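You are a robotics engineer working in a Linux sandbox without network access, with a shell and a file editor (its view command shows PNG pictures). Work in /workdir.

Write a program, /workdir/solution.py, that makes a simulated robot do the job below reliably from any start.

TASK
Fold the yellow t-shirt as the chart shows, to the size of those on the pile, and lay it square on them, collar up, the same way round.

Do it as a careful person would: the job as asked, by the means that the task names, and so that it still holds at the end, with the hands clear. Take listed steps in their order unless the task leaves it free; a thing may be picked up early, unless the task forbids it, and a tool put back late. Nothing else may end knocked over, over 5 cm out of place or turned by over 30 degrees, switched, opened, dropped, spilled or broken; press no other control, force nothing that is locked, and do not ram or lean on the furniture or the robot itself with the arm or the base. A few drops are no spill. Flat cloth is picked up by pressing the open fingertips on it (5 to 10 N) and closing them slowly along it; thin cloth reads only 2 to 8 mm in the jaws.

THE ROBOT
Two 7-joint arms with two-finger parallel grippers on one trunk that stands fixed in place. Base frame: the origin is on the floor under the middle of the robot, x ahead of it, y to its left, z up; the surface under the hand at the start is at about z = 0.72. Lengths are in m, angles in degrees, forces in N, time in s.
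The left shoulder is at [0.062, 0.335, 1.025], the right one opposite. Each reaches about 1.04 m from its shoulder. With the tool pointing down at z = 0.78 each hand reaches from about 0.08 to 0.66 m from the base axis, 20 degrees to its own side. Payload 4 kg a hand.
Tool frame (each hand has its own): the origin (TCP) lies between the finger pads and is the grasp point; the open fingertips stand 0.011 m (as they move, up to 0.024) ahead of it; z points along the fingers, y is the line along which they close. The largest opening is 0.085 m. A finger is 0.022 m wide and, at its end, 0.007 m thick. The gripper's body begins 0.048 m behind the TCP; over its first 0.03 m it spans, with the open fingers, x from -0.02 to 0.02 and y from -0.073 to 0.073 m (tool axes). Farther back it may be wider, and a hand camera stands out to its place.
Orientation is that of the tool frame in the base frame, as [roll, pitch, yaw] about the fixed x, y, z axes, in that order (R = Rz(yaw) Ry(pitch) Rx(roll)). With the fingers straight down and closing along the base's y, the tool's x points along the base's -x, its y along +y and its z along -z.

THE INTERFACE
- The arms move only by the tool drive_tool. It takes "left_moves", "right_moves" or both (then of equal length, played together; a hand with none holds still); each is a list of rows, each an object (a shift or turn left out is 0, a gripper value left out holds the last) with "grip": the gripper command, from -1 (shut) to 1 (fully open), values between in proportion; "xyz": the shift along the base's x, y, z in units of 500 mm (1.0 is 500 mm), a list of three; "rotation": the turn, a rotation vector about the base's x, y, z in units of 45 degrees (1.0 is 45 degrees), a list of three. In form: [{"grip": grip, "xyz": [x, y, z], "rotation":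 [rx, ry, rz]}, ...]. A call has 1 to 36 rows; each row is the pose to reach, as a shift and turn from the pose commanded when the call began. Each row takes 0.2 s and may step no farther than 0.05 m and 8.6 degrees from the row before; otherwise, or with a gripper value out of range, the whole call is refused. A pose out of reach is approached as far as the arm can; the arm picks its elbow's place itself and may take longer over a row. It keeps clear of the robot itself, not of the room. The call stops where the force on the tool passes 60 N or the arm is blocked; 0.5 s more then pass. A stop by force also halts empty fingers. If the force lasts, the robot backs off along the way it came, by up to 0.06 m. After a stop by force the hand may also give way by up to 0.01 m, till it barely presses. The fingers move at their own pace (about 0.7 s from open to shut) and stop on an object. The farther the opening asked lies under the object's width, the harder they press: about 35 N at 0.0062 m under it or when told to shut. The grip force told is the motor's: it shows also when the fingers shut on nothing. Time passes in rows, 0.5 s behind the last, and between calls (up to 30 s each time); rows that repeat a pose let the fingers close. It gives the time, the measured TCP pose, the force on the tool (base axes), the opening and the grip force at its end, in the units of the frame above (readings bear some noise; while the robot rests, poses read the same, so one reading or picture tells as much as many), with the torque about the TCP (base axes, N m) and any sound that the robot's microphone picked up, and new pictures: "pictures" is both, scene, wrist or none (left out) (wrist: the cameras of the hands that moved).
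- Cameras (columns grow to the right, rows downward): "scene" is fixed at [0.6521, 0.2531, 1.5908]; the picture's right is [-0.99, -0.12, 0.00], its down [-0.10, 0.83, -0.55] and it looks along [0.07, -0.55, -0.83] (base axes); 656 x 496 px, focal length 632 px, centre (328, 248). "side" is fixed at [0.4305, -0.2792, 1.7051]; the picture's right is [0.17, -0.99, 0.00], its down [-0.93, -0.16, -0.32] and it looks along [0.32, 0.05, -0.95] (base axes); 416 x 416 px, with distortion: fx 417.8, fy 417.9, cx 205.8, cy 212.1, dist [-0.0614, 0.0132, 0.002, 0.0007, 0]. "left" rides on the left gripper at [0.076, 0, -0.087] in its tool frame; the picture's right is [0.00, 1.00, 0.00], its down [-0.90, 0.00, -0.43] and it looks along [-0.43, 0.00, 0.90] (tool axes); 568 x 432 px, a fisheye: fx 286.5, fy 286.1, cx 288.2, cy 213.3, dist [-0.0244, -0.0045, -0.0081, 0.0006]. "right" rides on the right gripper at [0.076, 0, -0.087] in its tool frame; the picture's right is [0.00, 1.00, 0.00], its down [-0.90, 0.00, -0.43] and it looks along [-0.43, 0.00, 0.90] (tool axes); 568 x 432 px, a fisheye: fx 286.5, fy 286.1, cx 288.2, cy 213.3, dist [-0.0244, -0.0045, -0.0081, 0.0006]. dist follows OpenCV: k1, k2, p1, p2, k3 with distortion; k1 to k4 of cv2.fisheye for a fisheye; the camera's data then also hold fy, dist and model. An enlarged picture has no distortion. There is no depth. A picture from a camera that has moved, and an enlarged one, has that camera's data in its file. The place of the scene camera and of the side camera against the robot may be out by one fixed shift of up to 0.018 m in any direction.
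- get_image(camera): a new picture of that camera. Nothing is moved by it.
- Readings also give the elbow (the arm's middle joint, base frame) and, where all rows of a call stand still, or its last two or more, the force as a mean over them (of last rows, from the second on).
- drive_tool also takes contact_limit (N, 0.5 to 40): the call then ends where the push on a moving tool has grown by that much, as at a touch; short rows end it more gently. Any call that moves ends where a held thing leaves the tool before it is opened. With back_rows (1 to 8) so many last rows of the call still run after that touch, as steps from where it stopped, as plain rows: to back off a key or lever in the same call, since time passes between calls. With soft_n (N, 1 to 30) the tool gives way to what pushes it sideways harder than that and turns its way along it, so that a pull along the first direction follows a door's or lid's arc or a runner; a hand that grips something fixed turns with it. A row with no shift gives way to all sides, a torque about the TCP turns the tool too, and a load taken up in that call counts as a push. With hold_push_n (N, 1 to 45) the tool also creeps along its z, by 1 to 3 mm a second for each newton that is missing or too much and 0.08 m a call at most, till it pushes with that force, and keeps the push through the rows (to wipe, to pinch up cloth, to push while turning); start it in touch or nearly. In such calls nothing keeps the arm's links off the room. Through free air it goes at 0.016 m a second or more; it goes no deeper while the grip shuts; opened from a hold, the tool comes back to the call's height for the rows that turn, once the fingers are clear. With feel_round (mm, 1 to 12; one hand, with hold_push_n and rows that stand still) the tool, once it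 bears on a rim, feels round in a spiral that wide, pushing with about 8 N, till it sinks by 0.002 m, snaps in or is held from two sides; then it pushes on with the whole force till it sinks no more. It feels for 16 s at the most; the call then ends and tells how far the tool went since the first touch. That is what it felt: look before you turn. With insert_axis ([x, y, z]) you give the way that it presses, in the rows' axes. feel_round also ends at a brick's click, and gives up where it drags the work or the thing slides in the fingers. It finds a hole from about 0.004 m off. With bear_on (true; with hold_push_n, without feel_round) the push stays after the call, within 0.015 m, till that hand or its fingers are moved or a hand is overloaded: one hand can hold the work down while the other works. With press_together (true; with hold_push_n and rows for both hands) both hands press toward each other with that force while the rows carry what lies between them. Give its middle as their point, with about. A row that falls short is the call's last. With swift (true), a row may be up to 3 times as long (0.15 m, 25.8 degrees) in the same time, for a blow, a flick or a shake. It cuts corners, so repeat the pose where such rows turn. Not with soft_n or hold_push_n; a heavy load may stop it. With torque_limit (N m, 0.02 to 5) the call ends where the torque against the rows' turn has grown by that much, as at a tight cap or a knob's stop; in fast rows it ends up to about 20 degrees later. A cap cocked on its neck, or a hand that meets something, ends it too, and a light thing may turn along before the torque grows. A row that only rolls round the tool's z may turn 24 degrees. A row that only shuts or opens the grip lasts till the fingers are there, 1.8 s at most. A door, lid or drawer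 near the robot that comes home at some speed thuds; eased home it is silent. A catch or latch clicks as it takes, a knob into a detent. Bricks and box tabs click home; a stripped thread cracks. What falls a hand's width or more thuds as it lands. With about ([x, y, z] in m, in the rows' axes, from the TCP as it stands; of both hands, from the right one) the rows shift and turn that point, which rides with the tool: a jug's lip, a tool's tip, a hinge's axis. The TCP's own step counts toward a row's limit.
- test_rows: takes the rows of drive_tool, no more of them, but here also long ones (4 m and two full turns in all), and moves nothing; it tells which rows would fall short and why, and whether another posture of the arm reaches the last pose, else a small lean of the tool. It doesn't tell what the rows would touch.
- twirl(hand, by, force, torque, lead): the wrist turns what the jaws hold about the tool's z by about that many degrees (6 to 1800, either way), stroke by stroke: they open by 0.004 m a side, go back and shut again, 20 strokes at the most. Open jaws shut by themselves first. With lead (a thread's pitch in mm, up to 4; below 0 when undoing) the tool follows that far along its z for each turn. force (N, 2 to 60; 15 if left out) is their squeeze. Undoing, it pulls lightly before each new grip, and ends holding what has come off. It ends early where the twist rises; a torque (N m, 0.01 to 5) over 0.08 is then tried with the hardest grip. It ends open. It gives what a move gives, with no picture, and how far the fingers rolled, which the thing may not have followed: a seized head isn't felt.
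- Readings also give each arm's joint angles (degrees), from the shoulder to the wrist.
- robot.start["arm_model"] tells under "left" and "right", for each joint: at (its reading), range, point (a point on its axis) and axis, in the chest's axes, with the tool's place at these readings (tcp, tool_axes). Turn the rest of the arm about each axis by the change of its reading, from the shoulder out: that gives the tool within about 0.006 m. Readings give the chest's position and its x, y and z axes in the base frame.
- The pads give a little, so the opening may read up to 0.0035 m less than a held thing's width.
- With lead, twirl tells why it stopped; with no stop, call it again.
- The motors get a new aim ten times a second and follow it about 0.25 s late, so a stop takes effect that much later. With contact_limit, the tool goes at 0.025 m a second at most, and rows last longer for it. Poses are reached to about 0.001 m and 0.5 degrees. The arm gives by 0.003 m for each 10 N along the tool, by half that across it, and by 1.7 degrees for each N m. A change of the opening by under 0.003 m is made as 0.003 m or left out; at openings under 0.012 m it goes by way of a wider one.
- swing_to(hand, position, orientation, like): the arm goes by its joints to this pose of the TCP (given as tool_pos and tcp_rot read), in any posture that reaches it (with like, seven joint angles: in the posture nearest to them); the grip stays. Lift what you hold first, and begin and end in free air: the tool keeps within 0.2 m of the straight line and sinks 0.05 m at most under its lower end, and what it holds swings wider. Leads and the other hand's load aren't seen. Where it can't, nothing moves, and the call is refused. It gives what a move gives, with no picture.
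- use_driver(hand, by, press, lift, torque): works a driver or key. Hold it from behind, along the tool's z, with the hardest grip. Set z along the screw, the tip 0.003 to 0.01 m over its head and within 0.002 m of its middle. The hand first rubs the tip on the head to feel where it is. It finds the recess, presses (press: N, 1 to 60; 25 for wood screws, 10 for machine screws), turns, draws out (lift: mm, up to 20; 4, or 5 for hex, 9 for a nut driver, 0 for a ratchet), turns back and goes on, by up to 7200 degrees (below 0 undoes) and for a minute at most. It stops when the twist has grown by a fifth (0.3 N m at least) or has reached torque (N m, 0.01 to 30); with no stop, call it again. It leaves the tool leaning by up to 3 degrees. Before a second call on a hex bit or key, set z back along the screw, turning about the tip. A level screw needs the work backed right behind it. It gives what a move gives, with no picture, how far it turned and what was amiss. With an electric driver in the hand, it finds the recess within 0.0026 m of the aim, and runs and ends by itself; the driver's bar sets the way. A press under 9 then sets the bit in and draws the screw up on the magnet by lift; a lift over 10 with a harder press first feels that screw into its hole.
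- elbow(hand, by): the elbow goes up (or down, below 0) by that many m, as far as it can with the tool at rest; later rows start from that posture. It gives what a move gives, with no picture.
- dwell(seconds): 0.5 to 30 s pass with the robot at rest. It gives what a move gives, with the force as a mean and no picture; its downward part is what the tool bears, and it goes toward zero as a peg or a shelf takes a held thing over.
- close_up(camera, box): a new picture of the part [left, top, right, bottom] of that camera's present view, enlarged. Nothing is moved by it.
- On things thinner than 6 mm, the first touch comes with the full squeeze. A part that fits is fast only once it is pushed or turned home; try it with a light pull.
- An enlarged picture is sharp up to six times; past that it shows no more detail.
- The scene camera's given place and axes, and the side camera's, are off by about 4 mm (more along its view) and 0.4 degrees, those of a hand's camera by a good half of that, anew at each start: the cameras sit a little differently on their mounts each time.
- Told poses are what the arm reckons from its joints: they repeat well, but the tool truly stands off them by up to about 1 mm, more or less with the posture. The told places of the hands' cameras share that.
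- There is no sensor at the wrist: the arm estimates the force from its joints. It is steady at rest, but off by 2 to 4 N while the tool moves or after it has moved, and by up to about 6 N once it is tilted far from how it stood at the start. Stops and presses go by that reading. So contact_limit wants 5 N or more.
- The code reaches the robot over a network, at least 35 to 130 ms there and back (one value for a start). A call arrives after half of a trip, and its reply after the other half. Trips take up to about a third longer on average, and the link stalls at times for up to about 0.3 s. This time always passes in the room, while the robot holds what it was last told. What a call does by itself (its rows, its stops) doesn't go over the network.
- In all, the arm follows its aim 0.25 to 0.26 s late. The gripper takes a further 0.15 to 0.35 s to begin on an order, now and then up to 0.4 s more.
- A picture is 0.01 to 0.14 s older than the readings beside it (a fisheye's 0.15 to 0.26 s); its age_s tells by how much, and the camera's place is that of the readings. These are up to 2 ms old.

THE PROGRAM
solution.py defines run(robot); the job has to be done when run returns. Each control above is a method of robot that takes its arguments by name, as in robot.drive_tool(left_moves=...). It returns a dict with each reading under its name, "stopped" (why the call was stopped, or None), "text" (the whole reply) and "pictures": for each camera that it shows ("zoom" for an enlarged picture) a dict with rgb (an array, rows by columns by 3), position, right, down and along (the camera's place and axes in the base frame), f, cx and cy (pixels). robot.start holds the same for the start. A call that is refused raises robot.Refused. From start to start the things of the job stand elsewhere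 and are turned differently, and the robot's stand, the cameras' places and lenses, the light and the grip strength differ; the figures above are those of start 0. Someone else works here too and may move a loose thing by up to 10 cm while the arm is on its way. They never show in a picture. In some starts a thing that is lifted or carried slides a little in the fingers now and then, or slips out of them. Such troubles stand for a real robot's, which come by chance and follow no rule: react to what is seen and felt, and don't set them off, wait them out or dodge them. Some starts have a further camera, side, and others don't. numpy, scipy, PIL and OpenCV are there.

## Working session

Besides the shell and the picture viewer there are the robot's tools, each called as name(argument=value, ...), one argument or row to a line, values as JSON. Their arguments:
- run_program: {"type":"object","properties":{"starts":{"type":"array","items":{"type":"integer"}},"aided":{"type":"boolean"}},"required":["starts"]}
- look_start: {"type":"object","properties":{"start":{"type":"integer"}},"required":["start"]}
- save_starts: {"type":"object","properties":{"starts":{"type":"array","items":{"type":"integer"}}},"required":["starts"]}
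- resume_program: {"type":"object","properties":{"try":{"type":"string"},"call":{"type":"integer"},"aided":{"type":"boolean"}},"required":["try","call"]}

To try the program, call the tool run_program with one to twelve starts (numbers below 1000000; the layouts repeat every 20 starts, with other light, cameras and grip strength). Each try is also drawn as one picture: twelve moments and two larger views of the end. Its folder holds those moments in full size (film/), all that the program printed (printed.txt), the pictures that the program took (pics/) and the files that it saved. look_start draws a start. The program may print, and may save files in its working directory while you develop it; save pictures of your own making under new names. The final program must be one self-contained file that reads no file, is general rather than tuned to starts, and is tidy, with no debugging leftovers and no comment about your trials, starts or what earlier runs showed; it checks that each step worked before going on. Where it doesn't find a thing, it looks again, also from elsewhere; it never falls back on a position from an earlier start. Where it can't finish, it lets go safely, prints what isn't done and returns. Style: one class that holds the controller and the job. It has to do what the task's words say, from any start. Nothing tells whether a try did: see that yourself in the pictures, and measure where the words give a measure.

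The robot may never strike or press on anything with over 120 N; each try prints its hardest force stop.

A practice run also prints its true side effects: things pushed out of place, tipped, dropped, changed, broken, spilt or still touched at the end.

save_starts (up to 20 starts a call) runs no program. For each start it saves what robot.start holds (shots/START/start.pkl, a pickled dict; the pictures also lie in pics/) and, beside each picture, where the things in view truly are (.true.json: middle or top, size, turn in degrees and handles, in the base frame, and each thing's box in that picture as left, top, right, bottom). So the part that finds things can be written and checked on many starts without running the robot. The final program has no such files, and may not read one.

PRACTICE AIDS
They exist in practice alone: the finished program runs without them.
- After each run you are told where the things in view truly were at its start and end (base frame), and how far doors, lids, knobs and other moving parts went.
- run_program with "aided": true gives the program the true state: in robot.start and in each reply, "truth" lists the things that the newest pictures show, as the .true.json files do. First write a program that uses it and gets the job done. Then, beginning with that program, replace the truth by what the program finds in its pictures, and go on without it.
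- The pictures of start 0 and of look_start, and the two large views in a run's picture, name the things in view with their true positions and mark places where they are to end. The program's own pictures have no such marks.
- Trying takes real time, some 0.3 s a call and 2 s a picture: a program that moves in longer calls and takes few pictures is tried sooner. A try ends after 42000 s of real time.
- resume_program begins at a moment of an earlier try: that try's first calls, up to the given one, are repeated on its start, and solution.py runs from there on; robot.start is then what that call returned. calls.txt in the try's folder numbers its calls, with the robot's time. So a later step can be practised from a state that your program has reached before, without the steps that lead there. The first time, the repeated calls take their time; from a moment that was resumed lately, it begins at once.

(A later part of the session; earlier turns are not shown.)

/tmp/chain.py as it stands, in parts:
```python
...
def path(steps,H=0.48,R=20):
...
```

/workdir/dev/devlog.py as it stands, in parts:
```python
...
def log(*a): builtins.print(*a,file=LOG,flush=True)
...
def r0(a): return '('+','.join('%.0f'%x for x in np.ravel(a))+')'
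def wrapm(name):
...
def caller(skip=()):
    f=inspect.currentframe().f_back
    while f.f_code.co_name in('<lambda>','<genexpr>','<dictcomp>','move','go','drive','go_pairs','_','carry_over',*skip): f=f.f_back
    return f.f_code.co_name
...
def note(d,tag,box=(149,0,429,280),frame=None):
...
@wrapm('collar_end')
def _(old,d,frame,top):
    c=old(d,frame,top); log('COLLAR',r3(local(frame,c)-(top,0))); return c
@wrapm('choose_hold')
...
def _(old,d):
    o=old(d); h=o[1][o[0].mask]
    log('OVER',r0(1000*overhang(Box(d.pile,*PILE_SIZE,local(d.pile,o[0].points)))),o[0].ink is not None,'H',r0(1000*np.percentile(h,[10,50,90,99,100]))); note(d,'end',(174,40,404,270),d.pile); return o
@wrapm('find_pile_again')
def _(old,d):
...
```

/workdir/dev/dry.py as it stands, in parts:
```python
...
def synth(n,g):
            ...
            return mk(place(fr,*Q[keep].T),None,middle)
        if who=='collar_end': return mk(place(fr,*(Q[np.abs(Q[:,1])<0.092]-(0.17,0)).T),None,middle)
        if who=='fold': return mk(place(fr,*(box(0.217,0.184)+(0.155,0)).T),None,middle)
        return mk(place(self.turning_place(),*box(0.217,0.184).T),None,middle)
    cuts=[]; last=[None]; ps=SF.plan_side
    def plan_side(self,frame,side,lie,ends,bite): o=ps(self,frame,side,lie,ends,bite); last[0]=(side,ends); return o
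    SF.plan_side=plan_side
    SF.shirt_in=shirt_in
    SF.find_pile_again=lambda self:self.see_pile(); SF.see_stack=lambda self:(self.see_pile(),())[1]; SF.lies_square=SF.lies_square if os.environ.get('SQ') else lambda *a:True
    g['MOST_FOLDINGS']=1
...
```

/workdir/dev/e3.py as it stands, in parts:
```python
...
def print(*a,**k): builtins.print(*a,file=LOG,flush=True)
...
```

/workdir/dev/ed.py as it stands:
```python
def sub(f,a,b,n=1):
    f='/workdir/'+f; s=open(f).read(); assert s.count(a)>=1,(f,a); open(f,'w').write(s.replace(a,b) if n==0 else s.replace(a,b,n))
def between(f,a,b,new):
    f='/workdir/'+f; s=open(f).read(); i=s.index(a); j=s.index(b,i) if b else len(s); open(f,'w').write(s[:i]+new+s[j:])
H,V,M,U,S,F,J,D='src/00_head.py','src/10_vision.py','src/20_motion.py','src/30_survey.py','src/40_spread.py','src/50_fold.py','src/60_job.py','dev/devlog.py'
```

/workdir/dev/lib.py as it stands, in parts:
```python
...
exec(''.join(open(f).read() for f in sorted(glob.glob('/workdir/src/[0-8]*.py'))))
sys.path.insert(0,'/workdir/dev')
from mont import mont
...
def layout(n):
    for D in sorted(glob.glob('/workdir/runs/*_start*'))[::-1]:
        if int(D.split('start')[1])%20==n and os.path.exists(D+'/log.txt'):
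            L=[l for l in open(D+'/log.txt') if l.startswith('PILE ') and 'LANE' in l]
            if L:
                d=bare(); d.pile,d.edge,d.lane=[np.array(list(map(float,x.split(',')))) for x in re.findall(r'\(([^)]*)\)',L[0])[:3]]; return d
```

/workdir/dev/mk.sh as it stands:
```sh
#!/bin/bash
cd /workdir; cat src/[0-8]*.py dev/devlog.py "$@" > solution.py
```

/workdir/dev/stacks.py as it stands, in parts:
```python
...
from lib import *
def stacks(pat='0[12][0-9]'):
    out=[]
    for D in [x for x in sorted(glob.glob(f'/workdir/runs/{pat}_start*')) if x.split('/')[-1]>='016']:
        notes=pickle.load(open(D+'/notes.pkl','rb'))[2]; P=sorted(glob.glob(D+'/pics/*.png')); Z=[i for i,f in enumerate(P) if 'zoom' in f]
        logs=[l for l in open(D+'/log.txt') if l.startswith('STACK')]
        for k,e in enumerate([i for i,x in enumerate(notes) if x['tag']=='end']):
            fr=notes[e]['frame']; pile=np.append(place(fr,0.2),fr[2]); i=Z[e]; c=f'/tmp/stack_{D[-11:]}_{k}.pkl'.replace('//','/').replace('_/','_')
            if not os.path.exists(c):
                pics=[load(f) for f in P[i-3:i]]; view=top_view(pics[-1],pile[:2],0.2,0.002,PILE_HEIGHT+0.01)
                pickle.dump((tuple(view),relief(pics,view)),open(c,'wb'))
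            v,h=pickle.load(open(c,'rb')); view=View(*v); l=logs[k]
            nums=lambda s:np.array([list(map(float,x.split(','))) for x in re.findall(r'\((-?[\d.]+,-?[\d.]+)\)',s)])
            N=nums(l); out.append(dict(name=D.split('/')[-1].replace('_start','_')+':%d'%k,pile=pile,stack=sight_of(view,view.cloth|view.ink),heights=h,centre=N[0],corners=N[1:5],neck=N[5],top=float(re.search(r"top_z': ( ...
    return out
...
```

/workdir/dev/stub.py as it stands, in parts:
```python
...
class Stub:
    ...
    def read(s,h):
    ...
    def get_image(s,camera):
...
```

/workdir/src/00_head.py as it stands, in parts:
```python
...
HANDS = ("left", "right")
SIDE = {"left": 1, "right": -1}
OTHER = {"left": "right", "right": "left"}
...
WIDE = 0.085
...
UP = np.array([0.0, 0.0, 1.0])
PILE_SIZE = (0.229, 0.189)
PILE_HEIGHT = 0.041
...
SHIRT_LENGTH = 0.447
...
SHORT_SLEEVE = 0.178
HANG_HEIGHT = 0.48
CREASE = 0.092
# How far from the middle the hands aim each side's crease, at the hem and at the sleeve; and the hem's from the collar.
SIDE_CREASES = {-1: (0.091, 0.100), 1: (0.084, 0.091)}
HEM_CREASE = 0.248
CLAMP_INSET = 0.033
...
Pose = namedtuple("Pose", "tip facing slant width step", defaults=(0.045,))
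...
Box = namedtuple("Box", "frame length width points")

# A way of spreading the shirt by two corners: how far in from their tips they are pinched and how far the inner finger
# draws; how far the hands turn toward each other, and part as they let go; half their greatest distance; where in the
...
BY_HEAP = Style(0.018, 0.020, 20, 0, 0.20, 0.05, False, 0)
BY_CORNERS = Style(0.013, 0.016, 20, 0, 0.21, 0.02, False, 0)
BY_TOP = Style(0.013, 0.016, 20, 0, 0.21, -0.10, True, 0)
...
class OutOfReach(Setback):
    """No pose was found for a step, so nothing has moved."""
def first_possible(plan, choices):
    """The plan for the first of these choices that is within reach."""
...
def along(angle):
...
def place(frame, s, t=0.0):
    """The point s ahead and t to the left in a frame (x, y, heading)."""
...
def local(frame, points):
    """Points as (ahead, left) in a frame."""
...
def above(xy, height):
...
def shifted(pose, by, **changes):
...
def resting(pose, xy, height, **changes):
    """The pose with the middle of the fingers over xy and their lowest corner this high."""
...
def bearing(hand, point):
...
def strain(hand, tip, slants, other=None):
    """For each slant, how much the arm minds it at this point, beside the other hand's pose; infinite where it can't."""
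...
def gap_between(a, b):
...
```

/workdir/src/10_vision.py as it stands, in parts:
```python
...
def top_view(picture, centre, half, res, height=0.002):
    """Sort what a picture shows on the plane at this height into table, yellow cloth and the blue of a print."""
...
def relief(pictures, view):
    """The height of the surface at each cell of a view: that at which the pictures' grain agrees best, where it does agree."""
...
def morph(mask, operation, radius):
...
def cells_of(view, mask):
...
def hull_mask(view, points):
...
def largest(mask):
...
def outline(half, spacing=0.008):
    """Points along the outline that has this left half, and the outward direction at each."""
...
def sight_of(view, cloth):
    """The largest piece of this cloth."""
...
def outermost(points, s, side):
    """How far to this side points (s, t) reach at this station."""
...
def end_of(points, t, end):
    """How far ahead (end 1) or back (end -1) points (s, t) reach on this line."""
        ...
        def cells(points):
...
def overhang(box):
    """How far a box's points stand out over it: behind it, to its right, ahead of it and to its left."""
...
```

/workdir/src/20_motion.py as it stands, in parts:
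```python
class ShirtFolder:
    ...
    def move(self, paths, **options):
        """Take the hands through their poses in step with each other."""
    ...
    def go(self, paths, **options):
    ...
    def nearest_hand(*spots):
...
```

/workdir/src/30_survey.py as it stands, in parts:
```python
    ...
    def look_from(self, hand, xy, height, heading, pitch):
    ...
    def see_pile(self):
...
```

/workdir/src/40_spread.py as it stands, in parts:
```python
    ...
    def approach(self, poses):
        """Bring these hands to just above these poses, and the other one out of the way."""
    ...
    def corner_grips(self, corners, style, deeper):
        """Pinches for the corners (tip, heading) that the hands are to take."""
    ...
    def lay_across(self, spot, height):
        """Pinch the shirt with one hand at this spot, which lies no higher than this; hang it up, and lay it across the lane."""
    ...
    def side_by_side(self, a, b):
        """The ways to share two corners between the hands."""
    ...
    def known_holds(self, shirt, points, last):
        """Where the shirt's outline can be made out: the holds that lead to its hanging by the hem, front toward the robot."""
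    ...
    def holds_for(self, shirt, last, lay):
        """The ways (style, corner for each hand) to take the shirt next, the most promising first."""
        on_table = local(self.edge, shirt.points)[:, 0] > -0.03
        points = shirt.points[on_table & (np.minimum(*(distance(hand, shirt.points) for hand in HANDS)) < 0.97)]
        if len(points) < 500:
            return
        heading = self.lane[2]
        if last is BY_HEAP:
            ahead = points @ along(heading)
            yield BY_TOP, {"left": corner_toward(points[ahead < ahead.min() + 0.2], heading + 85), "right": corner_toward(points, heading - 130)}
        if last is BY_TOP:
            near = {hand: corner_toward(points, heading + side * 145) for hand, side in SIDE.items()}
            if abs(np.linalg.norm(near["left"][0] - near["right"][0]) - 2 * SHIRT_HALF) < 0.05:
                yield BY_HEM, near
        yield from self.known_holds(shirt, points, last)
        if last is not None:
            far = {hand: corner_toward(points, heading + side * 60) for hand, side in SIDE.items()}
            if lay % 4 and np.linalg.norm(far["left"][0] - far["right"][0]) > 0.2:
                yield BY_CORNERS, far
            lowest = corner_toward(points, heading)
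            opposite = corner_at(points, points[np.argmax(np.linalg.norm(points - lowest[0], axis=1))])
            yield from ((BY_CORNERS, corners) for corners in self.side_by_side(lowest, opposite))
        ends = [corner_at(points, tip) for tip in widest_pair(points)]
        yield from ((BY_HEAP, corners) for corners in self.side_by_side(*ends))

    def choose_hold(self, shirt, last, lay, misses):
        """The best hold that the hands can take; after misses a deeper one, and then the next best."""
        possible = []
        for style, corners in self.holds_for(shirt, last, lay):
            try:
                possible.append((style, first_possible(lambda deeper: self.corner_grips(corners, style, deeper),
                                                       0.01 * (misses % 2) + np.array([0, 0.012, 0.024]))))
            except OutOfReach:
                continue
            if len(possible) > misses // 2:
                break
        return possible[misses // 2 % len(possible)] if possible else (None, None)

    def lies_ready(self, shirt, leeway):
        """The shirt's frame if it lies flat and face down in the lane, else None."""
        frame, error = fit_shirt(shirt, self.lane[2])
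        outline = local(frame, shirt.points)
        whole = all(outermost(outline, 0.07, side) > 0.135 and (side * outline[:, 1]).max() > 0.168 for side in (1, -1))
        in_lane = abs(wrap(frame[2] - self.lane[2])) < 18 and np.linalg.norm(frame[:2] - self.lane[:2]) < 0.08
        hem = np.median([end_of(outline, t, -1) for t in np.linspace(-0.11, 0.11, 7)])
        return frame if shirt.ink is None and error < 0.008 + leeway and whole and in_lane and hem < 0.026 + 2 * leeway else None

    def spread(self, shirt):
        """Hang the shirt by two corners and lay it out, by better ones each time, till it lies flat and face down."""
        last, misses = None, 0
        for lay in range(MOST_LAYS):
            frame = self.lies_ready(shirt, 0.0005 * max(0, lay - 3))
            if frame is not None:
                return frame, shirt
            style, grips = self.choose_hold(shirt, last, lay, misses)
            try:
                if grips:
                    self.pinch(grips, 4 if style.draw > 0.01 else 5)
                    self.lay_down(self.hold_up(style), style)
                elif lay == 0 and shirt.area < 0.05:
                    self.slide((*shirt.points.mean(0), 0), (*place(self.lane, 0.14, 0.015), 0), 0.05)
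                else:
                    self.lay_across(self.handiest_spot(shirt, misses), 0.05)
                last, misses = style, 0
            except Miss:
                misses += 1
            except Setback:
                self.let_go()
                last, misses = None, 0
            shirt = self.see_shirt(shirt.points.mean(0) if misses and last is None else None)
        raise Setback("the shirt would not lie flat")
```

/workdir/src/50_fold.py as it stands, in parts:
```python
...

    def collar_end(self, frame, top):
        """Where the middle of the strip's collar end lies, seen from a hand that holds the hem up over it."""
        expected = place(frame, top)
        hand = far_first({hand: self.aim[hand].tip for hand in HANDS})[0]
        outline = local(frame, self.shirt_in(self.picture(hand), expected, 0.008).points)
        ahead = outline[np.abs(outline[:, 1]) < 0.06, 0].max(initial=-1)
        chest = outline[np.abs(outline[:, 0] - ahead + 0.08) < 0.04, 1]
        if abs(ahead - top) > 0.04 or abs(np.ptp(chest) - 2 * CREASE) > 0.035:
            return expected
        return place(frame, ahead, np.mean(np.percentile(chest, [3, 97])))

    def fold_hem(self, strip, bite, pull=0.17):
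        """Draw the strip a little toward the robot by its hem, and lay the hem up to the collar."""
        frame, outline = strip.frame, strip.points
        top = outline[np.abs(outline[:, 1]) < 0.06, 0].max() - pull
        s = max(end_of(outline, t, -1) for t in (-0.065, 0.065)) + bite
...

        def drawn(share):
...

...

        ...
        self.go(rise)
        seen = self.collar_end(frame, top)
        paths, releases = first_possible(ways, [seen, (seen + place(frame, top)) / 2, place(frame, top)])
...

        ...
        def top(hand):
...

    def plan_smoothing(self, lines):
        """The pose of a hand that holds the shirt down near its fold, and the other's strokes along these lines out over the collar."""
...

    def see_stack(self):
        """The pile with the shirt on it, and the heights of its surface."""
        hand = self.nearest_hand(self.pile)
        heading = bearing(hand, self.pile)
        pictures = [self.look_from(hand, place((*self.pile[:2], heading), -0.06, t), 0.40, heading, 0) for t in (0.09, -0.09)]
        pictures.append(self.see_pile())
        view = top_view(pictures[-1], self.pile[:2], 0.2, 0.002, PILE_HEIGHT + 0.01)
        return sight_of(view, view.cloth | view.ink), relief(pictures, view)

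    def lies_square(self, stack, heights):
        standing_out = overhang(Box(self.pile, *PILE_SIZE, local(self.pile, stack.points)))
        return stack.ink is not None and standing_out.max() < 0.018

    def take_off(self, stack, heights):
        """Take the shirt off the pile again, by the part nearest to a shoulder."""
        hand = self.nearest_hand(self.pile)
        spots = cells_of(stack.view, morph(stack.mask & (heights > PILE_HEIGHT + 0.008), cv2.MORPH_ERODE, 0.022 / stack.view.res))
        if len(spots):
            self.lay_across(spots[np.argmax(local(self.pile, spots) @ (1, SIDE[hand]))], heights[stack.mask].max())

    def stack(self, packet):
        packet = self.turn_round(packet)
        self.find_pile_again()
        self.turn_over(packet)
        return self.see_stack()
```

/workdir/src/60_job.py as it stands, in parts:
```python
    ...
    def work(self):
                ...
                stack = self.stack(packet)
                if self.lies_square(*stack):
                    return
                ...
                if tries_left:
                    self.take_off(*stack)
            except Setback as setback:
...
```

View /tmp/b.png

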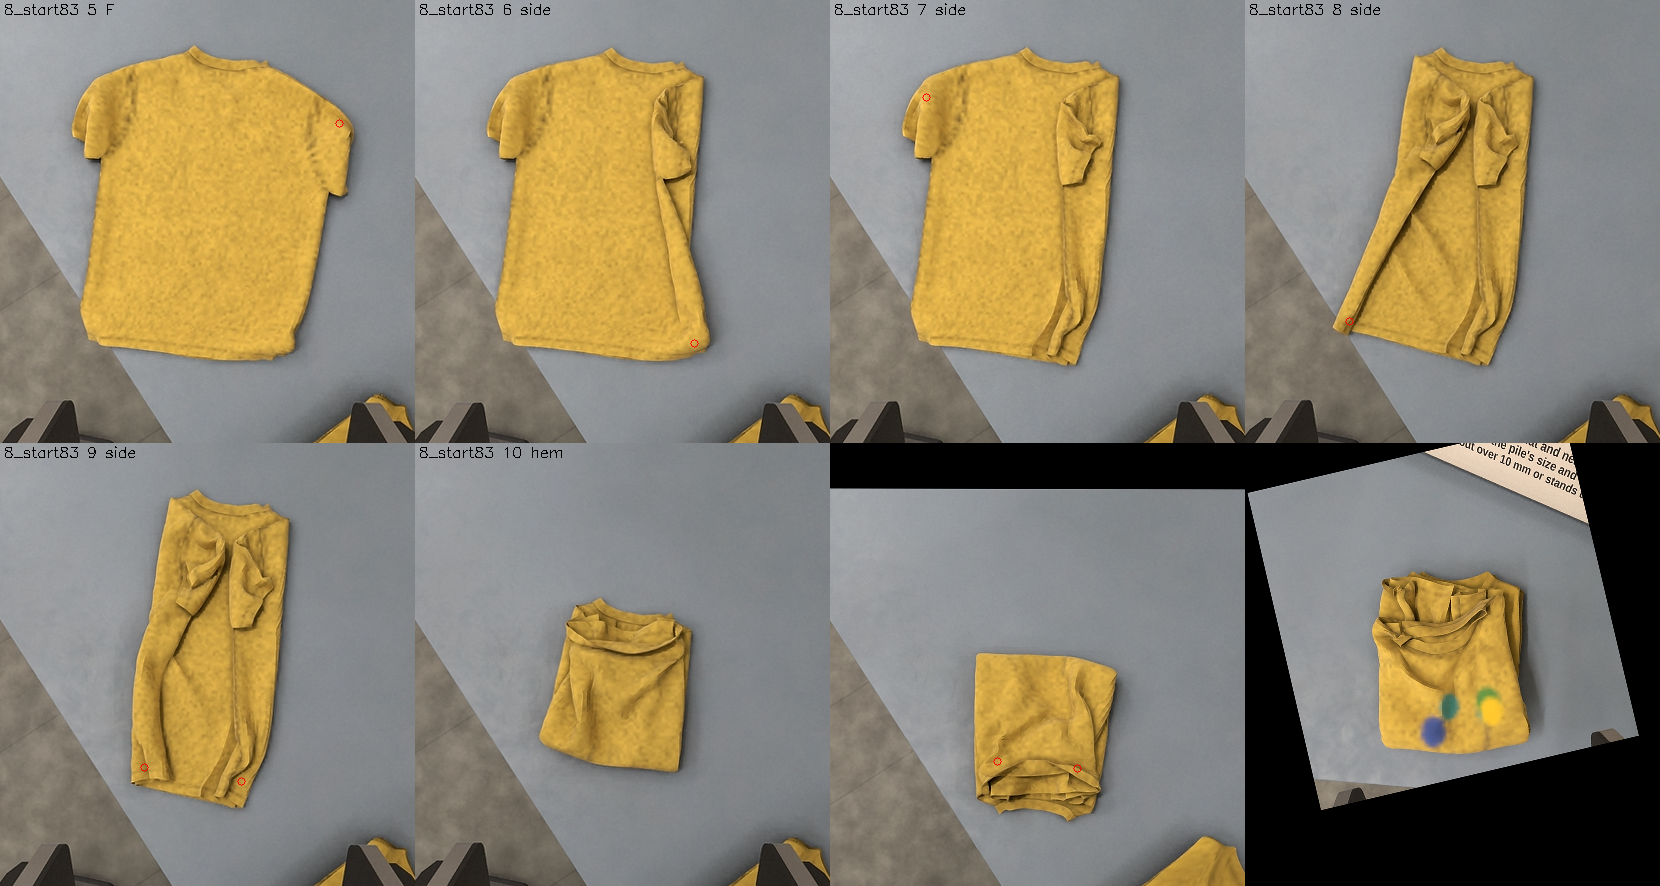

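```bash
cd /workdir; cat > /tmp/L.py <<'E'
import sys; sys.path.insert(0,'/workdir/dev')
from lib import *
nums=lambda s:[np.array(list(map(float,x.split(',')))) for x in re.findall(r'\((-?[\d.]+(?:,-?[\d.]+)+)\)',s)]
for D in sorted(glob.glob('/workdir/runs/01[6-9]_start*')+glob.glob('/workdir/runs/02*_start*')):
    L=open(D+'/log.txt').read().split('\n'); g=lambda k:[l for l in L if l.startswith(k)]
    if not g('PACKET'): continue
    lane=nums([l for l in L if 'LANE' in l][-1])[2]; st=nums(g('STRIP')[-1]); col=nums(g('COLLAR')[-1])[0]; P=nums(g('PACKET')[0]); T=np.array(nums(g('TRUTH hem')[-1])); Q=local(P[0],place(lane,*T.T))
    S=g('STACK'); i=L.index(g('COLLAR')[-1]); pin=[l for l in L[:i] if l.startswith(' pinch')][-1]; tp=[l for l in L[i:] if l.startswith(' pinch')]
    far=[l for l in L[:i] if l.startswith('GRIPS')][-1]
    print(D[-11:],'strip %.3f ov %2.0f ds %4.0f total %.3f  L %.3f  hem-neck %4.0f %4.0f neck %.0f'%(st[1][0],st[2][2],1000*col[0],st[1][0]+col[0],P[1][0],*(1000*(Q[:2,0]-Q[4,0])),1000*Q[4,0]),re.findall(r' w([\d.]+)',pin),re.findall(r' w([\d.]+)',tp[-1]) if tp else '',far[6:],(np.round(nums(S[0])[5],3),re.search(r"top_z': ([\d.]+)",S[0]).group(1)) if S else '')
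E
python3 /tmp/L.py
```

```text
016_start21 strip 0.412 ov 13 ds    8 total 0.420  L 0.208  hem-neck   -6  -21 neck 107 ['2.8', '5.3'] ['5.3', '9.7'] l f-72 s(12,-23) r f-72 s(-0,15) 
016_start22 strip 0.427 ov 10 ds   -6 total 0.421  L 0.208  hem-neck   -1  -25 neck 98 ['4.8', '3.2'] ['7.7', '5.6'] r f91 s(4,26) l f91 s(5,-14) (array([ 0.089, -0.015]), '0.808')
016_start24 strip 0.417 ov 12 ds   -3 total 0.414  L 0.211  hem-neck    3  -37 neck 102 ['3.9', '7.4'] ['8.6', '9.0'] l f-71 s(12,-23) r f-71 s(-1,14) (array([ 0.051, -0.016]), '0.826')
016_start25 strip 0.423 ov 11 ds   -1 total 0.422  L 0.214  hem-neck  -17  -34 neck 110 ['3.2', '4.4'] ['5.5', '8.0'] l f-68 s(14,-22) r f-68 s(-1,15) (array([0.047, 0.002]), '0.821')
016_start32 strip 0.420 ov 13 ds   -2 total 0.418  L 0.207  hem-neck    8  -12 neck 100 ['4.0', '3.2'] ['8.1', '6.4'] r f94 s(2,26) l f94 s(5,-14) (array([0.081, 0.011]), '0.802')
016_start34 strip 0.413 ov 10 ds    8 total 0.421  L 0.211  hem-neck    5  -46 neck 114 ['5.1', '3.3'] ['3.3', '3.6'] r f94 s(2,26) l f94 s(5,-14) 
016_start63 strip 0.412 ov 12 ds   12 total 0.424  L 0.206  hem-neck    3   -4 neck 101 ['4.0', '3.6'] ['8.0', '7.6'] l f-77 s(10,-26) r f-77 s(1,15) (array([ 0.085, -0.009]), '0.819')
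017_start39 strip 0.421 ov 11 ds    0 total 0.421  L 0.219  hem-neck  -19  -38 neck 110 ['4.0', '3.5'] ['7.9', '6.8'] r f92 s(3,26) l f92 s(5,-14) (array([ 0.095, -0.001]), '0.799')
017_start41 strip 0.422 ov 12 ds    5 total 0.427  L 0.211  hem-neck  -16  -21 neck 105 ['7.6', '3.6'] ['7.6', '9.6'] l f-73 s(12,-24) r f-73 s(0,15) 
017_start44 strip 0.416 ov 15 ds   -2 total 0.414  L 0.207  hem-neck   -2  -14 neck 101 ['3.2', '4.3'] ['6.7', '6.5'] l f-65 s(15,-22) r f-65 s(-2,14) (array([-0.031, -0.088]), '0.823')
017_start48 strip 0.426 ov 12 ds   -8 total 0.418  L 0.222  hem-neck  -24  -31 neck 108 ['4.4', '4.0'] ['8.8', '6.8'] r f97 s(1,26) l f97 s(6,-13) 
017_start50 strip 0.419 ov 10 ds   10 total 0.429  L 0.220  hem-neck  -25  -41 neck 112 ['2.6', '2.6'] ['14.9', '7.9'] r f90 s(4,26) l f90 s(5,-14) (array([ 0.089, -0.024]), '0.798')
017_start53 strip 0.416 ov 13 ds   -3 total 0.413  L 0.225  hem-neck  -64  -47 neck 111 ['3.2', '2.9'] ['4.7', '8.6'] l f-63 s(15,-21) r f-63 s(-2,14) (array([0.103, 0.017]), '0.818')
017_start55 strip 0.409 ov 10 ds   12 total 0.421  L 0.216  hem-neck  -11  -64 neck 110 ['6.0', '4.8'] ['8.3', '8.3'] r f96 s(0,26) l f96 s(5,-14) (array([0.093, 0.006]), '0.806')
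017_start60 strip 0.417 ov 11 ds   -3 total 0.414  L 0.224  hem-neck  -44  -39 neck 110 ['2.9', '5.2'] ['9.2', '8.5'] l f-86 s(6,-26) r f-86 s(3,14) (array([ 0.06 , -0.005]), '0.818')
018_start61 strip 0.420 ov 10 ds    7 total 0.427  L 0.223  hem-neck  -38  -27 neck 113 ['3.2', '3.6'] ['8.4', '11.2'] l f-74 s(12,-24) r f-74 s(1,15) (array([ 0.088, -0.011]), '0.804')
018_start64 strip 0.419 ov 14 ds    0 total 0.419  L 0.220  hem-neck  -15  -42 neck 106 ['4.5', '6.7'] ['8.5', '10.0'] l f-72 s(11,-24) r f-72 s(-1,14) (array([ 0.097, -0.001]), '0.805')
018_start73 strip 0.424 ov 11 ds   -8 total 0.416  L 0.223  hem-neck  -60  -39 neck 109 ['5.0', '7.3'] ['9.9', '8.3'] l f-67 s(14,-22) r f-67 s(-2,14) (array([ 0.097, -0.008]), '0.797')
018_start76 strip 0.416 ov  8 ds   10 total 0.426  L 0.223  hem-neck  -23  -53 neck 116 ['5.1', '4.1'] ['5.9', '10.0'] r f93 s(3,28) l f93 s(5,-14) (array([0.083, 0.011]), '0.813')
018_start77 strip 0.415 ov 11 ds    3 total 0.418  L 0.220  hem-neck  -37  -52 neck 115 ['2.4', '4.8'] ['6.3', '7.5'] l f-78 s(10,-24) r f-78 s(1,15) 
018_start80 strip 0.420 ov 10 ds   -4 total 0.416  L 0.225  hem-neck  -51  -55 neck 113 ['3.2', '5.3'] ['7.6', '8.8'] l f-92 s(4,-26) r f-92 s(5,14) (array([ 0.095, -0.018]), '0.797')
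018_start83 strip 0.409 ov  9 ds   34 total 0.443  L 0.210  hem-neck   -8  -16 neck 112 ['3.5', '3.2'] ['6.6', '8.8'] l f-86 s(6,-28) r f-86 s(3,14) (array([0.023, 0.011]), '0.813')
```

```bash
cd /workdir; cp -r src old/src18; PYTHONPATH=dev python3 - <<'E'
from ed import *
# spreading policy
sub(S,'''        if last is BY_HEAP:
            ahead''','''        if last is BY_HEAP:
            ahead''')
sub(S,'''        yield from self.known_holds(shirt, points, last)''','''        yield from self.known_holds(shirt, shirt.points[on_table], last)''')
sub(S,'''        yield from ((BY_HEAP, corners) for corners in self.side_by_side(*ends))''','''        yield from ((BY_HEAP if shirt.area < HEAP_AREA else BY_CORNERS, corners) for corners in self.side_by_side(*ends))''')
sub(S,'''                possible.append((style, first_possible(lambda deeper: self.corner_grips(corners, style, deeper),
                                                       0.01 * (misses % 2) + np.array([0, 0.012, 0.024]))))''','''                depths = 0.01 * (misses % 2) + 0.012 * np.arange(7 if style is BY_TOP else 3)
                possible.append((style, first_possible(lambda deeper: self.corner_grips(corners, style, deeper), depths)))''')
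sub(S,"elif lay == 0 and shirt.area < 0.05:","elif lay == 0 and shirt.area < HEAP_AREA:")
sub(H,"HANG_HEIGHT = 0.48\n","HEAP_AREA = 0.04\nHANG_HEIGHT = 0.48\n")
sub(S,"(side * outline[:, 1]).max() > 0.168 for","(side * outline[:, 1]).max() > 0.175 - 5 * leeway for")
sub(S,"error < 0.008 + leeway and whole and in_lane and hem < 0.026 + 2 * leeway","error < 0.0078 + leeway and whole and in_lane and hem < 0.021 + 4 * leeway")
sub(S,"self.lies_ready(shirt, 0.0005 * max(0, lay - 3))","self.lies_ready(shirt, min(0.0003 * max(0, lay - 3), 0.003))")
# hem fold
sub(F,'''    def collar_end(self, frame, top):''','''    def collar_end(self, frame, top, farthest):''')
sub(F,"return place(frame, ahead, np.mean(np.percentile(chest, [3, 97])))","return place(frame, min(ahead, farthest), np.mean(np.percentile(chest, [3, 97])))")
sub(F,"seen = self.collar_end(frame, top)","seen = self.collar_end(frame, top, SHIRT_LENGTH - 0.005 - strip.length / 2 - pull)")
sub(D,'''def _(old,d,frame,top):
    c=old(d,frame,top);''','''def _(old,d,frame,top,f):
    c=old(d,frame,top,f);''')
sub(H,"HEM_CREASE = 0.248","HEM_CREASE = 0.2485")
between(F,"    def plan_smoothing(self, lines):","    def take_off",'''    def see_stack(self):
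        """The pile with the shirt on it, seen from several sides."""
        hand = self.nearest_hand(self.pile)
        heading = bearing(hand, self.pile)
        pictures = [self.look_from(hand, place((*self.pile[:2], heading), s, t), 0.40, heading, pitch)
                    for s, t, pitch in ((-0.06, 0.09, 0), (-0.18, 0, 8), (-0.06, -0.09, 0))]
        pictures.append(self.see_pile())
        view = top_view(pictures[-1], self.pile[:2], 0.2, 0.002, PILE_HEIGHT + 0.01)
        whole, heights = sight_of(view, view.cloth | view.ink), relief(pictures, view) - PILE_HEIGHT
        shirt = largest(morph(whole.mask & (heights > 0.013), cv2.MORPH_OPEN, 3))
        return Stack(whole, local(self.pile, cells_of(view, shirt)), heights[shirt])

    def plan_smoothing(self, stack, t):
        """The pose of a hand that holds the shirt down near its fold, and the other's stroke along this line out over the collar."""
        hand = self.nearest_hand(self.pile)
        level = np.median(stack.heights)
        held = max(end_of(stack.points, side * WIDE / 2, -1) for side in (1, -1)) + 0.042

        def fingertips(hand, s, t, height, headings, other=None):
            headings, tilts = (grid.ravel() for grid in np.meshgrid(headings, np.arange(6, 67, 3)))
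            slants = np.array([tilt * along(self.pile[2] + heading) for heading, tilt in zip(headings, tilts)])
            costs = strain(hand, above(place(self.pile, s, t), PILE_HEIGHT + height), slants, other) + (tilts + np.abs(headings)) / 3
            for i in np.argsort(costs)[:np.isfinite(costs).sum()]:
                pose = resting(Pose(None, self.pile[2] + headings[i], slants[i], WIDE, 0.025), place(self.pile, s, t), PILE_HEIGHT + height)
                if not other or gap_between(pose, other) > 0.03:
                    return pose
            raise OutOfReach("the hands do not reach the shirt on the pile")

        stroke = [fingertips(hand, s, t, height, [0]) for s, height in ((held + 0.082, level - 0.005), (0.075, level - 0.008), (0.125, 0.016))]
        return hand, fingertips(OTHER[hand], held, 0, 0.0, np.arange(-60, 61, 5), stroke[0]), stroke

    def smooth(self, stack, t):
        """Hold the shirt down on the pile with one hand, and draw the other's open fingertips out over its collar."""
        hand, hold, stroke = self.plan_smoothing(stack, t)
        holder = OTHER[hand]
        self.approach({hand: stroke[0], holder: shifted(hold, UP * 0.005)})
        self.move({holder: [shifted(hold, UP * 0.018)]})
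        self.move({holder: [shifted(hold, UP * -0.004)]}, contact_limit=6)
        self.move({holder: [shifted(self.aim[holder], UP * -0.003)]})
        self.move({hand: stroke})
        self.go({arm: [shifted(self.aim[arm], UP * 0.045, step=0.045)] for arm in HANDS})

    def misplacement(self, stack):
        """How far the shirt's edges lie from the pile's, at the most; infinite if its print is not in its place on top."""
        if stack.whole.ink is None or len(stack.points) < 5000:
            return np.inf
        ends = [end_of(stack.points, t, end) - s for t in (-0.055, 0.055) for end, s in ((-1, -0.115), (1, 0.107))]
        sides = [outermost(stack.points, s, side) - 0.095 for s in (-0.07, 0.05) for side in (1, -1)]
        beyond = overhang(Box(self.pile, *PILE_SIZE, local(self.pile, stack.whole.points))) - 0.003
        return max(*np.abs(ends), *np.abs(sides), *beyond)

    def lies_square(self, stack):
        return self.misplacement(stack) < 0.02 and np.percentile(stack.heights, 99.5) - np.median(stack.heights) < 0.015

''')
between(F,"    def take_off","    def stack",'''    def take_off(self, stack):
        """Take the shirt off the pile again, by a shoulder."""
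        hand = self.nearest_hand(self.pile)
        view = stack.whole.view
        inner = cells_of(view, morph(hull_mask(view, place(self.pile, *stack.points.T)), cv2.MORPH_ERODE, 0.024 / view.res))
        self.lay_across(inner[np.argmax(local(self.pile, inner) @ (1, SIDE[hand]))], PILE_HEIGHT + np.percentile(stack.heights, 95))

''')
sub(H,'''# A way of spreading''','''# The pile with the shirt on it: the sight of the whole, and the places in the pile's frame and heights over it of the shirt's cells.
Stack = namedtuple("Stack", "whole points heights")

# A way of spreading''')
sub(J,"self.lies_square(*stack)","self.lies_square(stack)"); sub(J,"self.take_off(*stack)","self.take_off(stack)")
between(D,"    o=old(d); h=o[1][o[0].mask]","@wrapm('find_pile_again')",'''    o=old(d); h=o.heights+PILE_HEIGHT
    log('OVER',r0(1000*overhang(Box(d.pile,*PILE_SIZE,local(d.pile,o.whole.points)))),o.whole.ink is not None,'H',r0(1000*np.percentile(h,[10,50,90,99,99.5,100])) if len(h) else None,'mis %.3f'%d.misplacement(o)); note(d,'end',(174,40,404,270),d.pile); return o
''')
E
cat > dev/e14.py <<'E'

def lies_square(d,stack):
    for t in(0,0.012):
        if d.misplacement(stack)>0.045: break
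        d.smooth(stack,t); stack=d.see_stack()
    d.robot.get_image(camera='scene'); d.last_stack=stack
    return False
ShirtFolder.lies_square=lies_square
@wrapm('take_off')
def _(old,d,stack): old(d,d.last_stack); log('TAKEN OFF %.0f min'%((time.time()-T0)/60))
def setup(robot):
    CAP[0]=125*60
E
sed -i 's/SF.see_stack=lambda self:(self.see_pile(),())\[1\]/SF.see_stack=lambda self:(self.see_pile(),g["Stack"](mk(place(self.pile,*box(.22,.19).T),self.pile[:2],self.pile[:2]),box(.22,.19),np.full(len(box(.22,.19)),.03)))[1]/; s/g\[.MOST_FOLDINGS.\]=1/g["MOST_FOLDINGS"]=int(os.environ.get("FOLDINGS",1))/' dev/dry.py
dev/mk.sh dev/e14.py; (SQ=1 python3 dev/dry.py 0 2 6 14 & SQ=1 python3 dev/dry.py 1 15 9 18; wait) 2>&1 | cut -c1-330; grep -A8 -m1 -B2 ' smooth' /tmp/x_start2/log.txt | cut -c1-150
```

```text
Not done: the shirt is not folded neatly onto the pile, because it does not lie square on the pile.
1 t 214 emin -0.74 gap 0.018 at 204 [] 0 [] [' (.595,-.315,16.000) (.061,.076,.025,.025,.101) SHIR']
Not done: the shirt is not folded neatly onto the pile, because it does not lie square on the pile.
0 t 191 emin -0.60 gap -0.012 at 87 [] 0 [] [' (.535,.000,.000) (.132,.171,.182,.041,.124) SHIRT (']
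Not done: the shirt is not folded neatly onto the pile, because it does not lie square on the pile.
15 t 194 emin -0.40 gap 0.003 at 81 [] 0 [] [' (.495,.390,.000) (.011,.033,.027,.012,.015) SHIRT (']
Not done: the shirt is not folded neatly onto the pile, because it does not lie square on the pile.
2 t 182 emin -0.40 gap 0.019 at 172 [] 0 [] [' (.545,.290,.000) (.021,.049,.088,.015,.015) SHIRT (']
Not done: the shirt is not folded neatly onto the pile, because it does not lie square on the pile.
9 t 191 emin -0.39 gap 0.020 at 67 [] 0 [] [' (.525,.385,.000) (-.011,.012,.017,-.008,-.010) SHIR']
Not done: the shirt is not folded neatly onto the pile, because it does not lie square on the pile.
6 t 182 emin -0.49 gap 0.007 at 171 [] 0 [] [' (.550,.075,8.000) (.066,.106,.116,.043,.078) SHIRT ']
Not done: the shirt is not folded neatly onto the pile, because it does not lie square on the pile.
18 t 178 emin -0.38 gap 0.006 at 168 [] 0 [] [' (.520,.265,.000) (.055,.083,.122,.038,.026) SHIRT (']
Not done: the shirt is not folded neatly onto the pile, because it does not lie square on the pile.
14 t 193 emin -0.39 gap -0.015 at 169 [] 0 [] [' (.485,.400,.000) (.014,.034,.023,.003,.005) SHIRT (']
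 arrives 12r 0s t=155 R(.642,-.075,1.059) F(0,0,0) w85.0 J(21,27,-4,73,3,55,-2) L(.597,.386,1.040) F(0,0,0) w85.0 J(10,25,26,76,-13,72,10)
 arrives 23r 0s t=160 R(.735,-.040,.818) F(0,0,0) w85.0 J(27,62,5,44,1,63,-28) L(.653,-.037,.806) F(0,0,0) w85.0 J(80,70,54,101,-22,-12,-45)
 smooth 1r 0s t=161 L(.653,-.037,.789) F(0,0,0) w85.0 J(80,72,53,101,-23,-13,-46)
 smooth 1r 0s t=162 L(.653,-.037,.767) F(0,0,0) w85.0 J(80,75,52,100,-24,-14,-47)
 smooth 1r 0s t=162 L(.653,-.037,.764) F(0,0,0) w85.0 J(80,75,52,100,-24,-14,-47)
 smooth 8r 0s t=165 R(.846,-.045,.782) F(0,0,0) w85.0 J(28,70,11,41,5,43,-32)
 smooth 1r 0s t=165 L(.653,-.037,.809) F(0,0,0) w85.0 J(80,70,54,101,-22,-12,-45) R(.846,-.045,.827) F(0,0,0) w85.0 J(28,67,11,39,5,48,-31)
 arrives 12r 0s t=168 R(.642,-.075,1.059) F(0,0,0) w85.0 J(21,27,-4,73,3,55,-2) L(.597,.386,1.040) F(0,0,0) w85.0 J(1,24,12,75,-6,71,5)
 arrives 23r 0s t=174 R(.735,-.028,.818) F(0,0,0) w85.0 J(28,63,5,42,2,65,-29) L(.653,-.037,.806) F(0,0,0) w85.0 J(82,72,58,101,-5,-11,-65)
 smooth 1r 0s t=174 L(.653,-.037,.789) F(0,0,0) w85.0 J(82,75,57,101,-6,-12,-66)
 smooth 1r 0s t=175 L(.653,-.037,.767) F(0,0,0) w85.0 J(82,78,57,100,-8,-12,-67)
```

```bash
cd /workdir; sed -i "s/'_','carry_over',\*skip/'_','carry_over','arrives','travel','<listcomp>',*skip/" dev/devlog.py; dev/mk.sh dev/e14.py; SQ=1 FOLDINGS=2 python3 dev/dry.py 5 2>&1 | cut -c1-330; grep -E 'TAKEN|Trace|Error' /tmp/x_start5/log.txt
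```

```text
Not done: the shirt is not folded neatly onto the pile, because the shirt would not lie flat.
5 t 567 emin -0.68 gap 0.025 at 177 [] 0 ['SETBACK the shirt would not lie flat'] [' (.620,-.290,20.000) (.045,.082,.027,.025,.027) SHIR']
TAKEN OFF 0 min
```

run_program(
  starts=[62,65,66,167,71,74,78,89],
  aided=true,
)

```text
start 62: the program ran to its end; ended at 419 s after 170 calls; force stops 0; side effects: print tee is still touched; picture: runs/019_start62/film.png
truly, at the start (base frame, m): yellow t-shirt middle [0.688, 0.31, 0.746], its own corners (two of the hem, then the upper outer ends) [[0.704, 0.3, 0.721], [0.681, 0.363, 0.721], [0.666, 0.402, 0.725], [0.74, 0.226, 0.721]], the middle of its top edge [0.708, 0.423, 0.721], 24% lying open
truly, at the end (base frame, m): yellow t-shirt middle [0.779, 0.298, 0.727], its own corners (two of the hem, then the upper outer ends) [[0.55, 0.226, 0.736], [0.556, 0.433, 0.727], [0.864, 0.431, 0.721], [0.898, 0.209, 0.738]], the middle of its top edge [0.975, 0.273, 0.722], 71% lying open; folding chart middle [1.128, 0.096, 0.853], turned -77.0 degrees; folded yellow t-shirt middle [0.723, -0.043, 0.751], turned -93.0 degrees; folded yellow t-shirt middle [0.733, -0.055, 0.73], turned -96.0 degrees

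start 65: the program ran to its end; ended at 428 s after 173 calls; force stops 0; side effects: none; picture: runs/019_start65/film.png
truly, at the start (base frame, m): yellow t-shirt middle [0.684, -0.244, 0.746], its own corners (two of the hem, then the upper outer ends) [[0.689, -0.262, 0.721], [0.715, -0.2, 0.721], [0.73, -0.161, 0.725], [0.665, -0.341, 0.721]], the middle of its top edge [0.775, -0.174, 0.721], 24% lying open; folded yellow t-shirt middle [0.451, -0.47, 0.751], turned -133.0 degrees; folded yellow t-shirt middle [0.455, -0.482, 0.73], turned -135.0 degrees; folding chart middle [0.826, -0.595, 0.853], turned -155.0 degrees
truly, at the end (base frame, m): yellow t-shirt middle [0.909, -0.168, 0.73], its own corners (two of the hem, then the upper outer ends) [[0.801, -0.369, 0.722], [0.678, -0.092, 0.729], [0.888, -0.059, 0.745], [1.069, -0.289, 0.721]], the middle of its top edge [0.906, -0.173, 0.726], 62% lying open; folding chart middle [0.83, -0.611, 0.853], turned -159.0 degrees

start 66: the program ran to its end; ended at 392 s after 169 calls; force stops 0; side effects: print tee is still touched; picture: runs/019_start66/film.png
truly, at the start (base frame, m): yellow t-shirt middle [0.654, -0.073, 0.746], its own corners (two of the hem, then the upper outer ends) [[0.672, -0.078, 0.721], [0.635, -0.023, 0.721], [0.611, 0.012, 0.725], [0.724, -0.143, 0.721]], the middle of its top edge [0.648, 0.042, 0.721], 24% lying open; folded yellow t-shirt middle [0.664, -0.294, 0.751], turned -70.0 degrees; folded yellow t-shirt middle [0.677, -0.296, 0.73], turned -72.0 degrees
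truly, at the end (base frame, m): yellow t-shirt middle [0.868, 0.116, 1.025], its own corners (two of the hem, then the upper outer ends) [[0.86, -0.016, 1.202], [0.822, 0.247, 1.199], [0.816, 0.26, 0.899], [0.848, -0.027, 0.908]], the middle of its top edge [0.888, 0.114, 0.835], 16% lying open

start 167: the program ran to its end; ended at 408 s after 156 calls; force stops 0; side effects: print tee is still touched; picture: runs/019_start167/film.png
truly, at the start (base frame, m): yellow t-shirt middle [0.659, 0.033, 0.746], its own corners (two of the hem, then the upper outer ends) [[0.675, 0.024, 0.721], [0.651, 0.086, 0.721], [0.635, 0.125, 0.725], [0.712, -0.05, 0.721]], the middle of its top edge [0.676, 0.147, 0.721], 24% lying open; folded yellow t-shirt middle [0.645, -0.344, 0.751], turned -88.0 degrees; folded yellow t-shirt middle [0.656, -0.351, 0.73], turned -90.0 degrees
truly, at the end (base frame, m): yellow t-shirt middle [0.821, 0.107, 0.728], its own corners (two of the hem, then the upper outer ends) [[0.601, 0.042, 0.738], [0.598, 0.109, 0.733], [0.938, 0.101, 0.739], [0.934, 0.104, 0.729]], the middle of its top edge [1.014, 0.126, 0.722], 49% lying open

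start 71: the program ran to its end; ended at 382 s after 163 calls; force stops 0; side effects: none; picture: runs/019_start71/film.png
truly, at the start (base frame, m): yellow t-shirt middle [0.657, 0.228, 0.746], its own corners (two of the hem, then the upper outer ends) [[0.676, 0.224, 0.721], [0.634, 0.276, 0.721], [0.607, 0.309, 0.725], [0.734, 0.165, 0.721]], the middle of its top edge [0.64, 0.342, 0.721], 24% lying open; folded yellow t-shirt middle [0.713, -0.107, 0.751], turned -71.0 degrees; folded yellow t-shirt middle [0.726, -0.108, 0.73], turned -74.0 degrees
truly, at the end (base frame, m): yellow t-shirt middle [0.836, 0.26, 0.727], its own corners (two of the hem, then the upper outer ends) [[0.65, 0.428, 0.722], [0.644, 0.114, 0.725], [0.926, 0.016, 0.733], [0.917, 0.478, 0.735]], the middle of its top edge [0.835, 0.25, 0.727], 70% lying open; folded yellow t-shirt middle [0.713, -0.107, 0.751], turned -71.0 degrees; folded yellow t-shirt middle [0.726, -0.108, 0.73], turned -74.0 degrees; folding chart middle [1.089, -0.066, 0.853], turned -90.0 degrees

start 74: the program ran to its end; ended at 433 s after 188 calls; force stops 0; side effects: none; picture: runs/019_start74/film.png
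truly, at the start (base frame, m): yellow t-shirt middle [0.652, 0.41, 0.746], its own corners (two of the hem, then the upper outer ends) [[0.67, 0.406, 0.721], [0.628, 0.458, 0.721], [0.6, 0.49, 0.725], [0.728, 0.348, 0.721]], the middle of its top edge [0.633, 0.524, 0.721], 24% lying open; folded yellow t-shirt middle [0.703, 0.064, 0.751], turned -121.0 degrees; folded yellow t-shirt middle [0.706, 0.057, 0.73], turned -124.0 degrees
truly, at the end (base frame, m): yellow t-shirt middle [0.732, 0.398, 0.725], its own corners (two of the hem, then the upper outer ends) [[0.522, 0.534, 0.723], [0.507, 0.239, 0.73], [0.818, 0.196, 0.728], [0.836, 0.604, 0.746]], the middle of its top edge [0.926, 0.405, 0.722], 91% lying open; folded yellow t-shirt middle [0.703, 0.064, 0.751], turned -121.0 degrees; folded yellow t-shirt middle [0.706, 0.057, 0.73], turned -124.0 degrees

start 78: the program ran to its end; ended at 450 s after 183 calls; force stops 0; side effects: none; picture: runs/019_start78/film.png
truly, at the start (base frame, m): yellow t-shirt middle [0.61, 0.299, 0.746], its own corners (two of the hem, then the upper outer ends) [[0.626, 0.29, 0.721], [0.601, 0.352, 0.721], [0.585, 0.391, 0.725], [0.664, 0.216, 0.721]], the middle of its top edge [0.627, 0.413, 0.721], 24% lying open
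truly, at the end (base frame, m): yellow t-shirt middle [0.761, 0.279, 0.728], its own corners (two of the hem, then the upper outer ends) [[0.537, 0.252, 0.745], [0.55, 0.331, 0.741], [0.846, 0.326, 0.736], [0.862, 0.221, 0.739]], the middle of its top edge [0.956, 0.271, 0.722], 53% lying open; folded yellow t-shirt middle [0.736, -0.094, 0.751], turned -76.0 degrees; folded yellow t-shirt middle [0.749, -0.093, 0.73], turned -79.0 degrees

start 89: the program ran to its end; ended at 424 s after 185 calls; force stops 0; side effects: none; picture: runs/019_start89/film.png
truly, at the start (base frame, m): yellow t-shirt middle [0.721, 0.411, 0.746], its own corners (two of the hem, then the upper outer ends) [[0.74, 0.409, 0.721], [0.693, 0.456, 0.721], [0.662, 0.486, 0.725], [0.803, 0.357, 0.721]], the middle of its top edge [0.692, 0.522, 0.721], 24% lying open; folded yellow t-shirt middle [0.702, 0.081, 0.751], turned -71.0 degrees
truly, at the end (base frame, m): yellow t-shirt middle [0.712, 0.411, 0.726], its own corners (two of the hem, then the upper outer ends) [[0.522, 0.234, 0.719], [0.759, 0.201, 0.722], [0.961, 0.444, 0.73], [0.546, 0.563, 0.721]], the middle of its top edge [0.774, 0.539, 0.734], 83% lying open; folding chart middle [1.039, 0.079, 0.853], turned -82.0 degrees; folded yellow t-shirt middle [0.702, 0.081, 0.751], turned -71.0 degrees; folded yellow t-shirt middle [0.715, 0.08, 0.73], turned -74.0 degrees
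```

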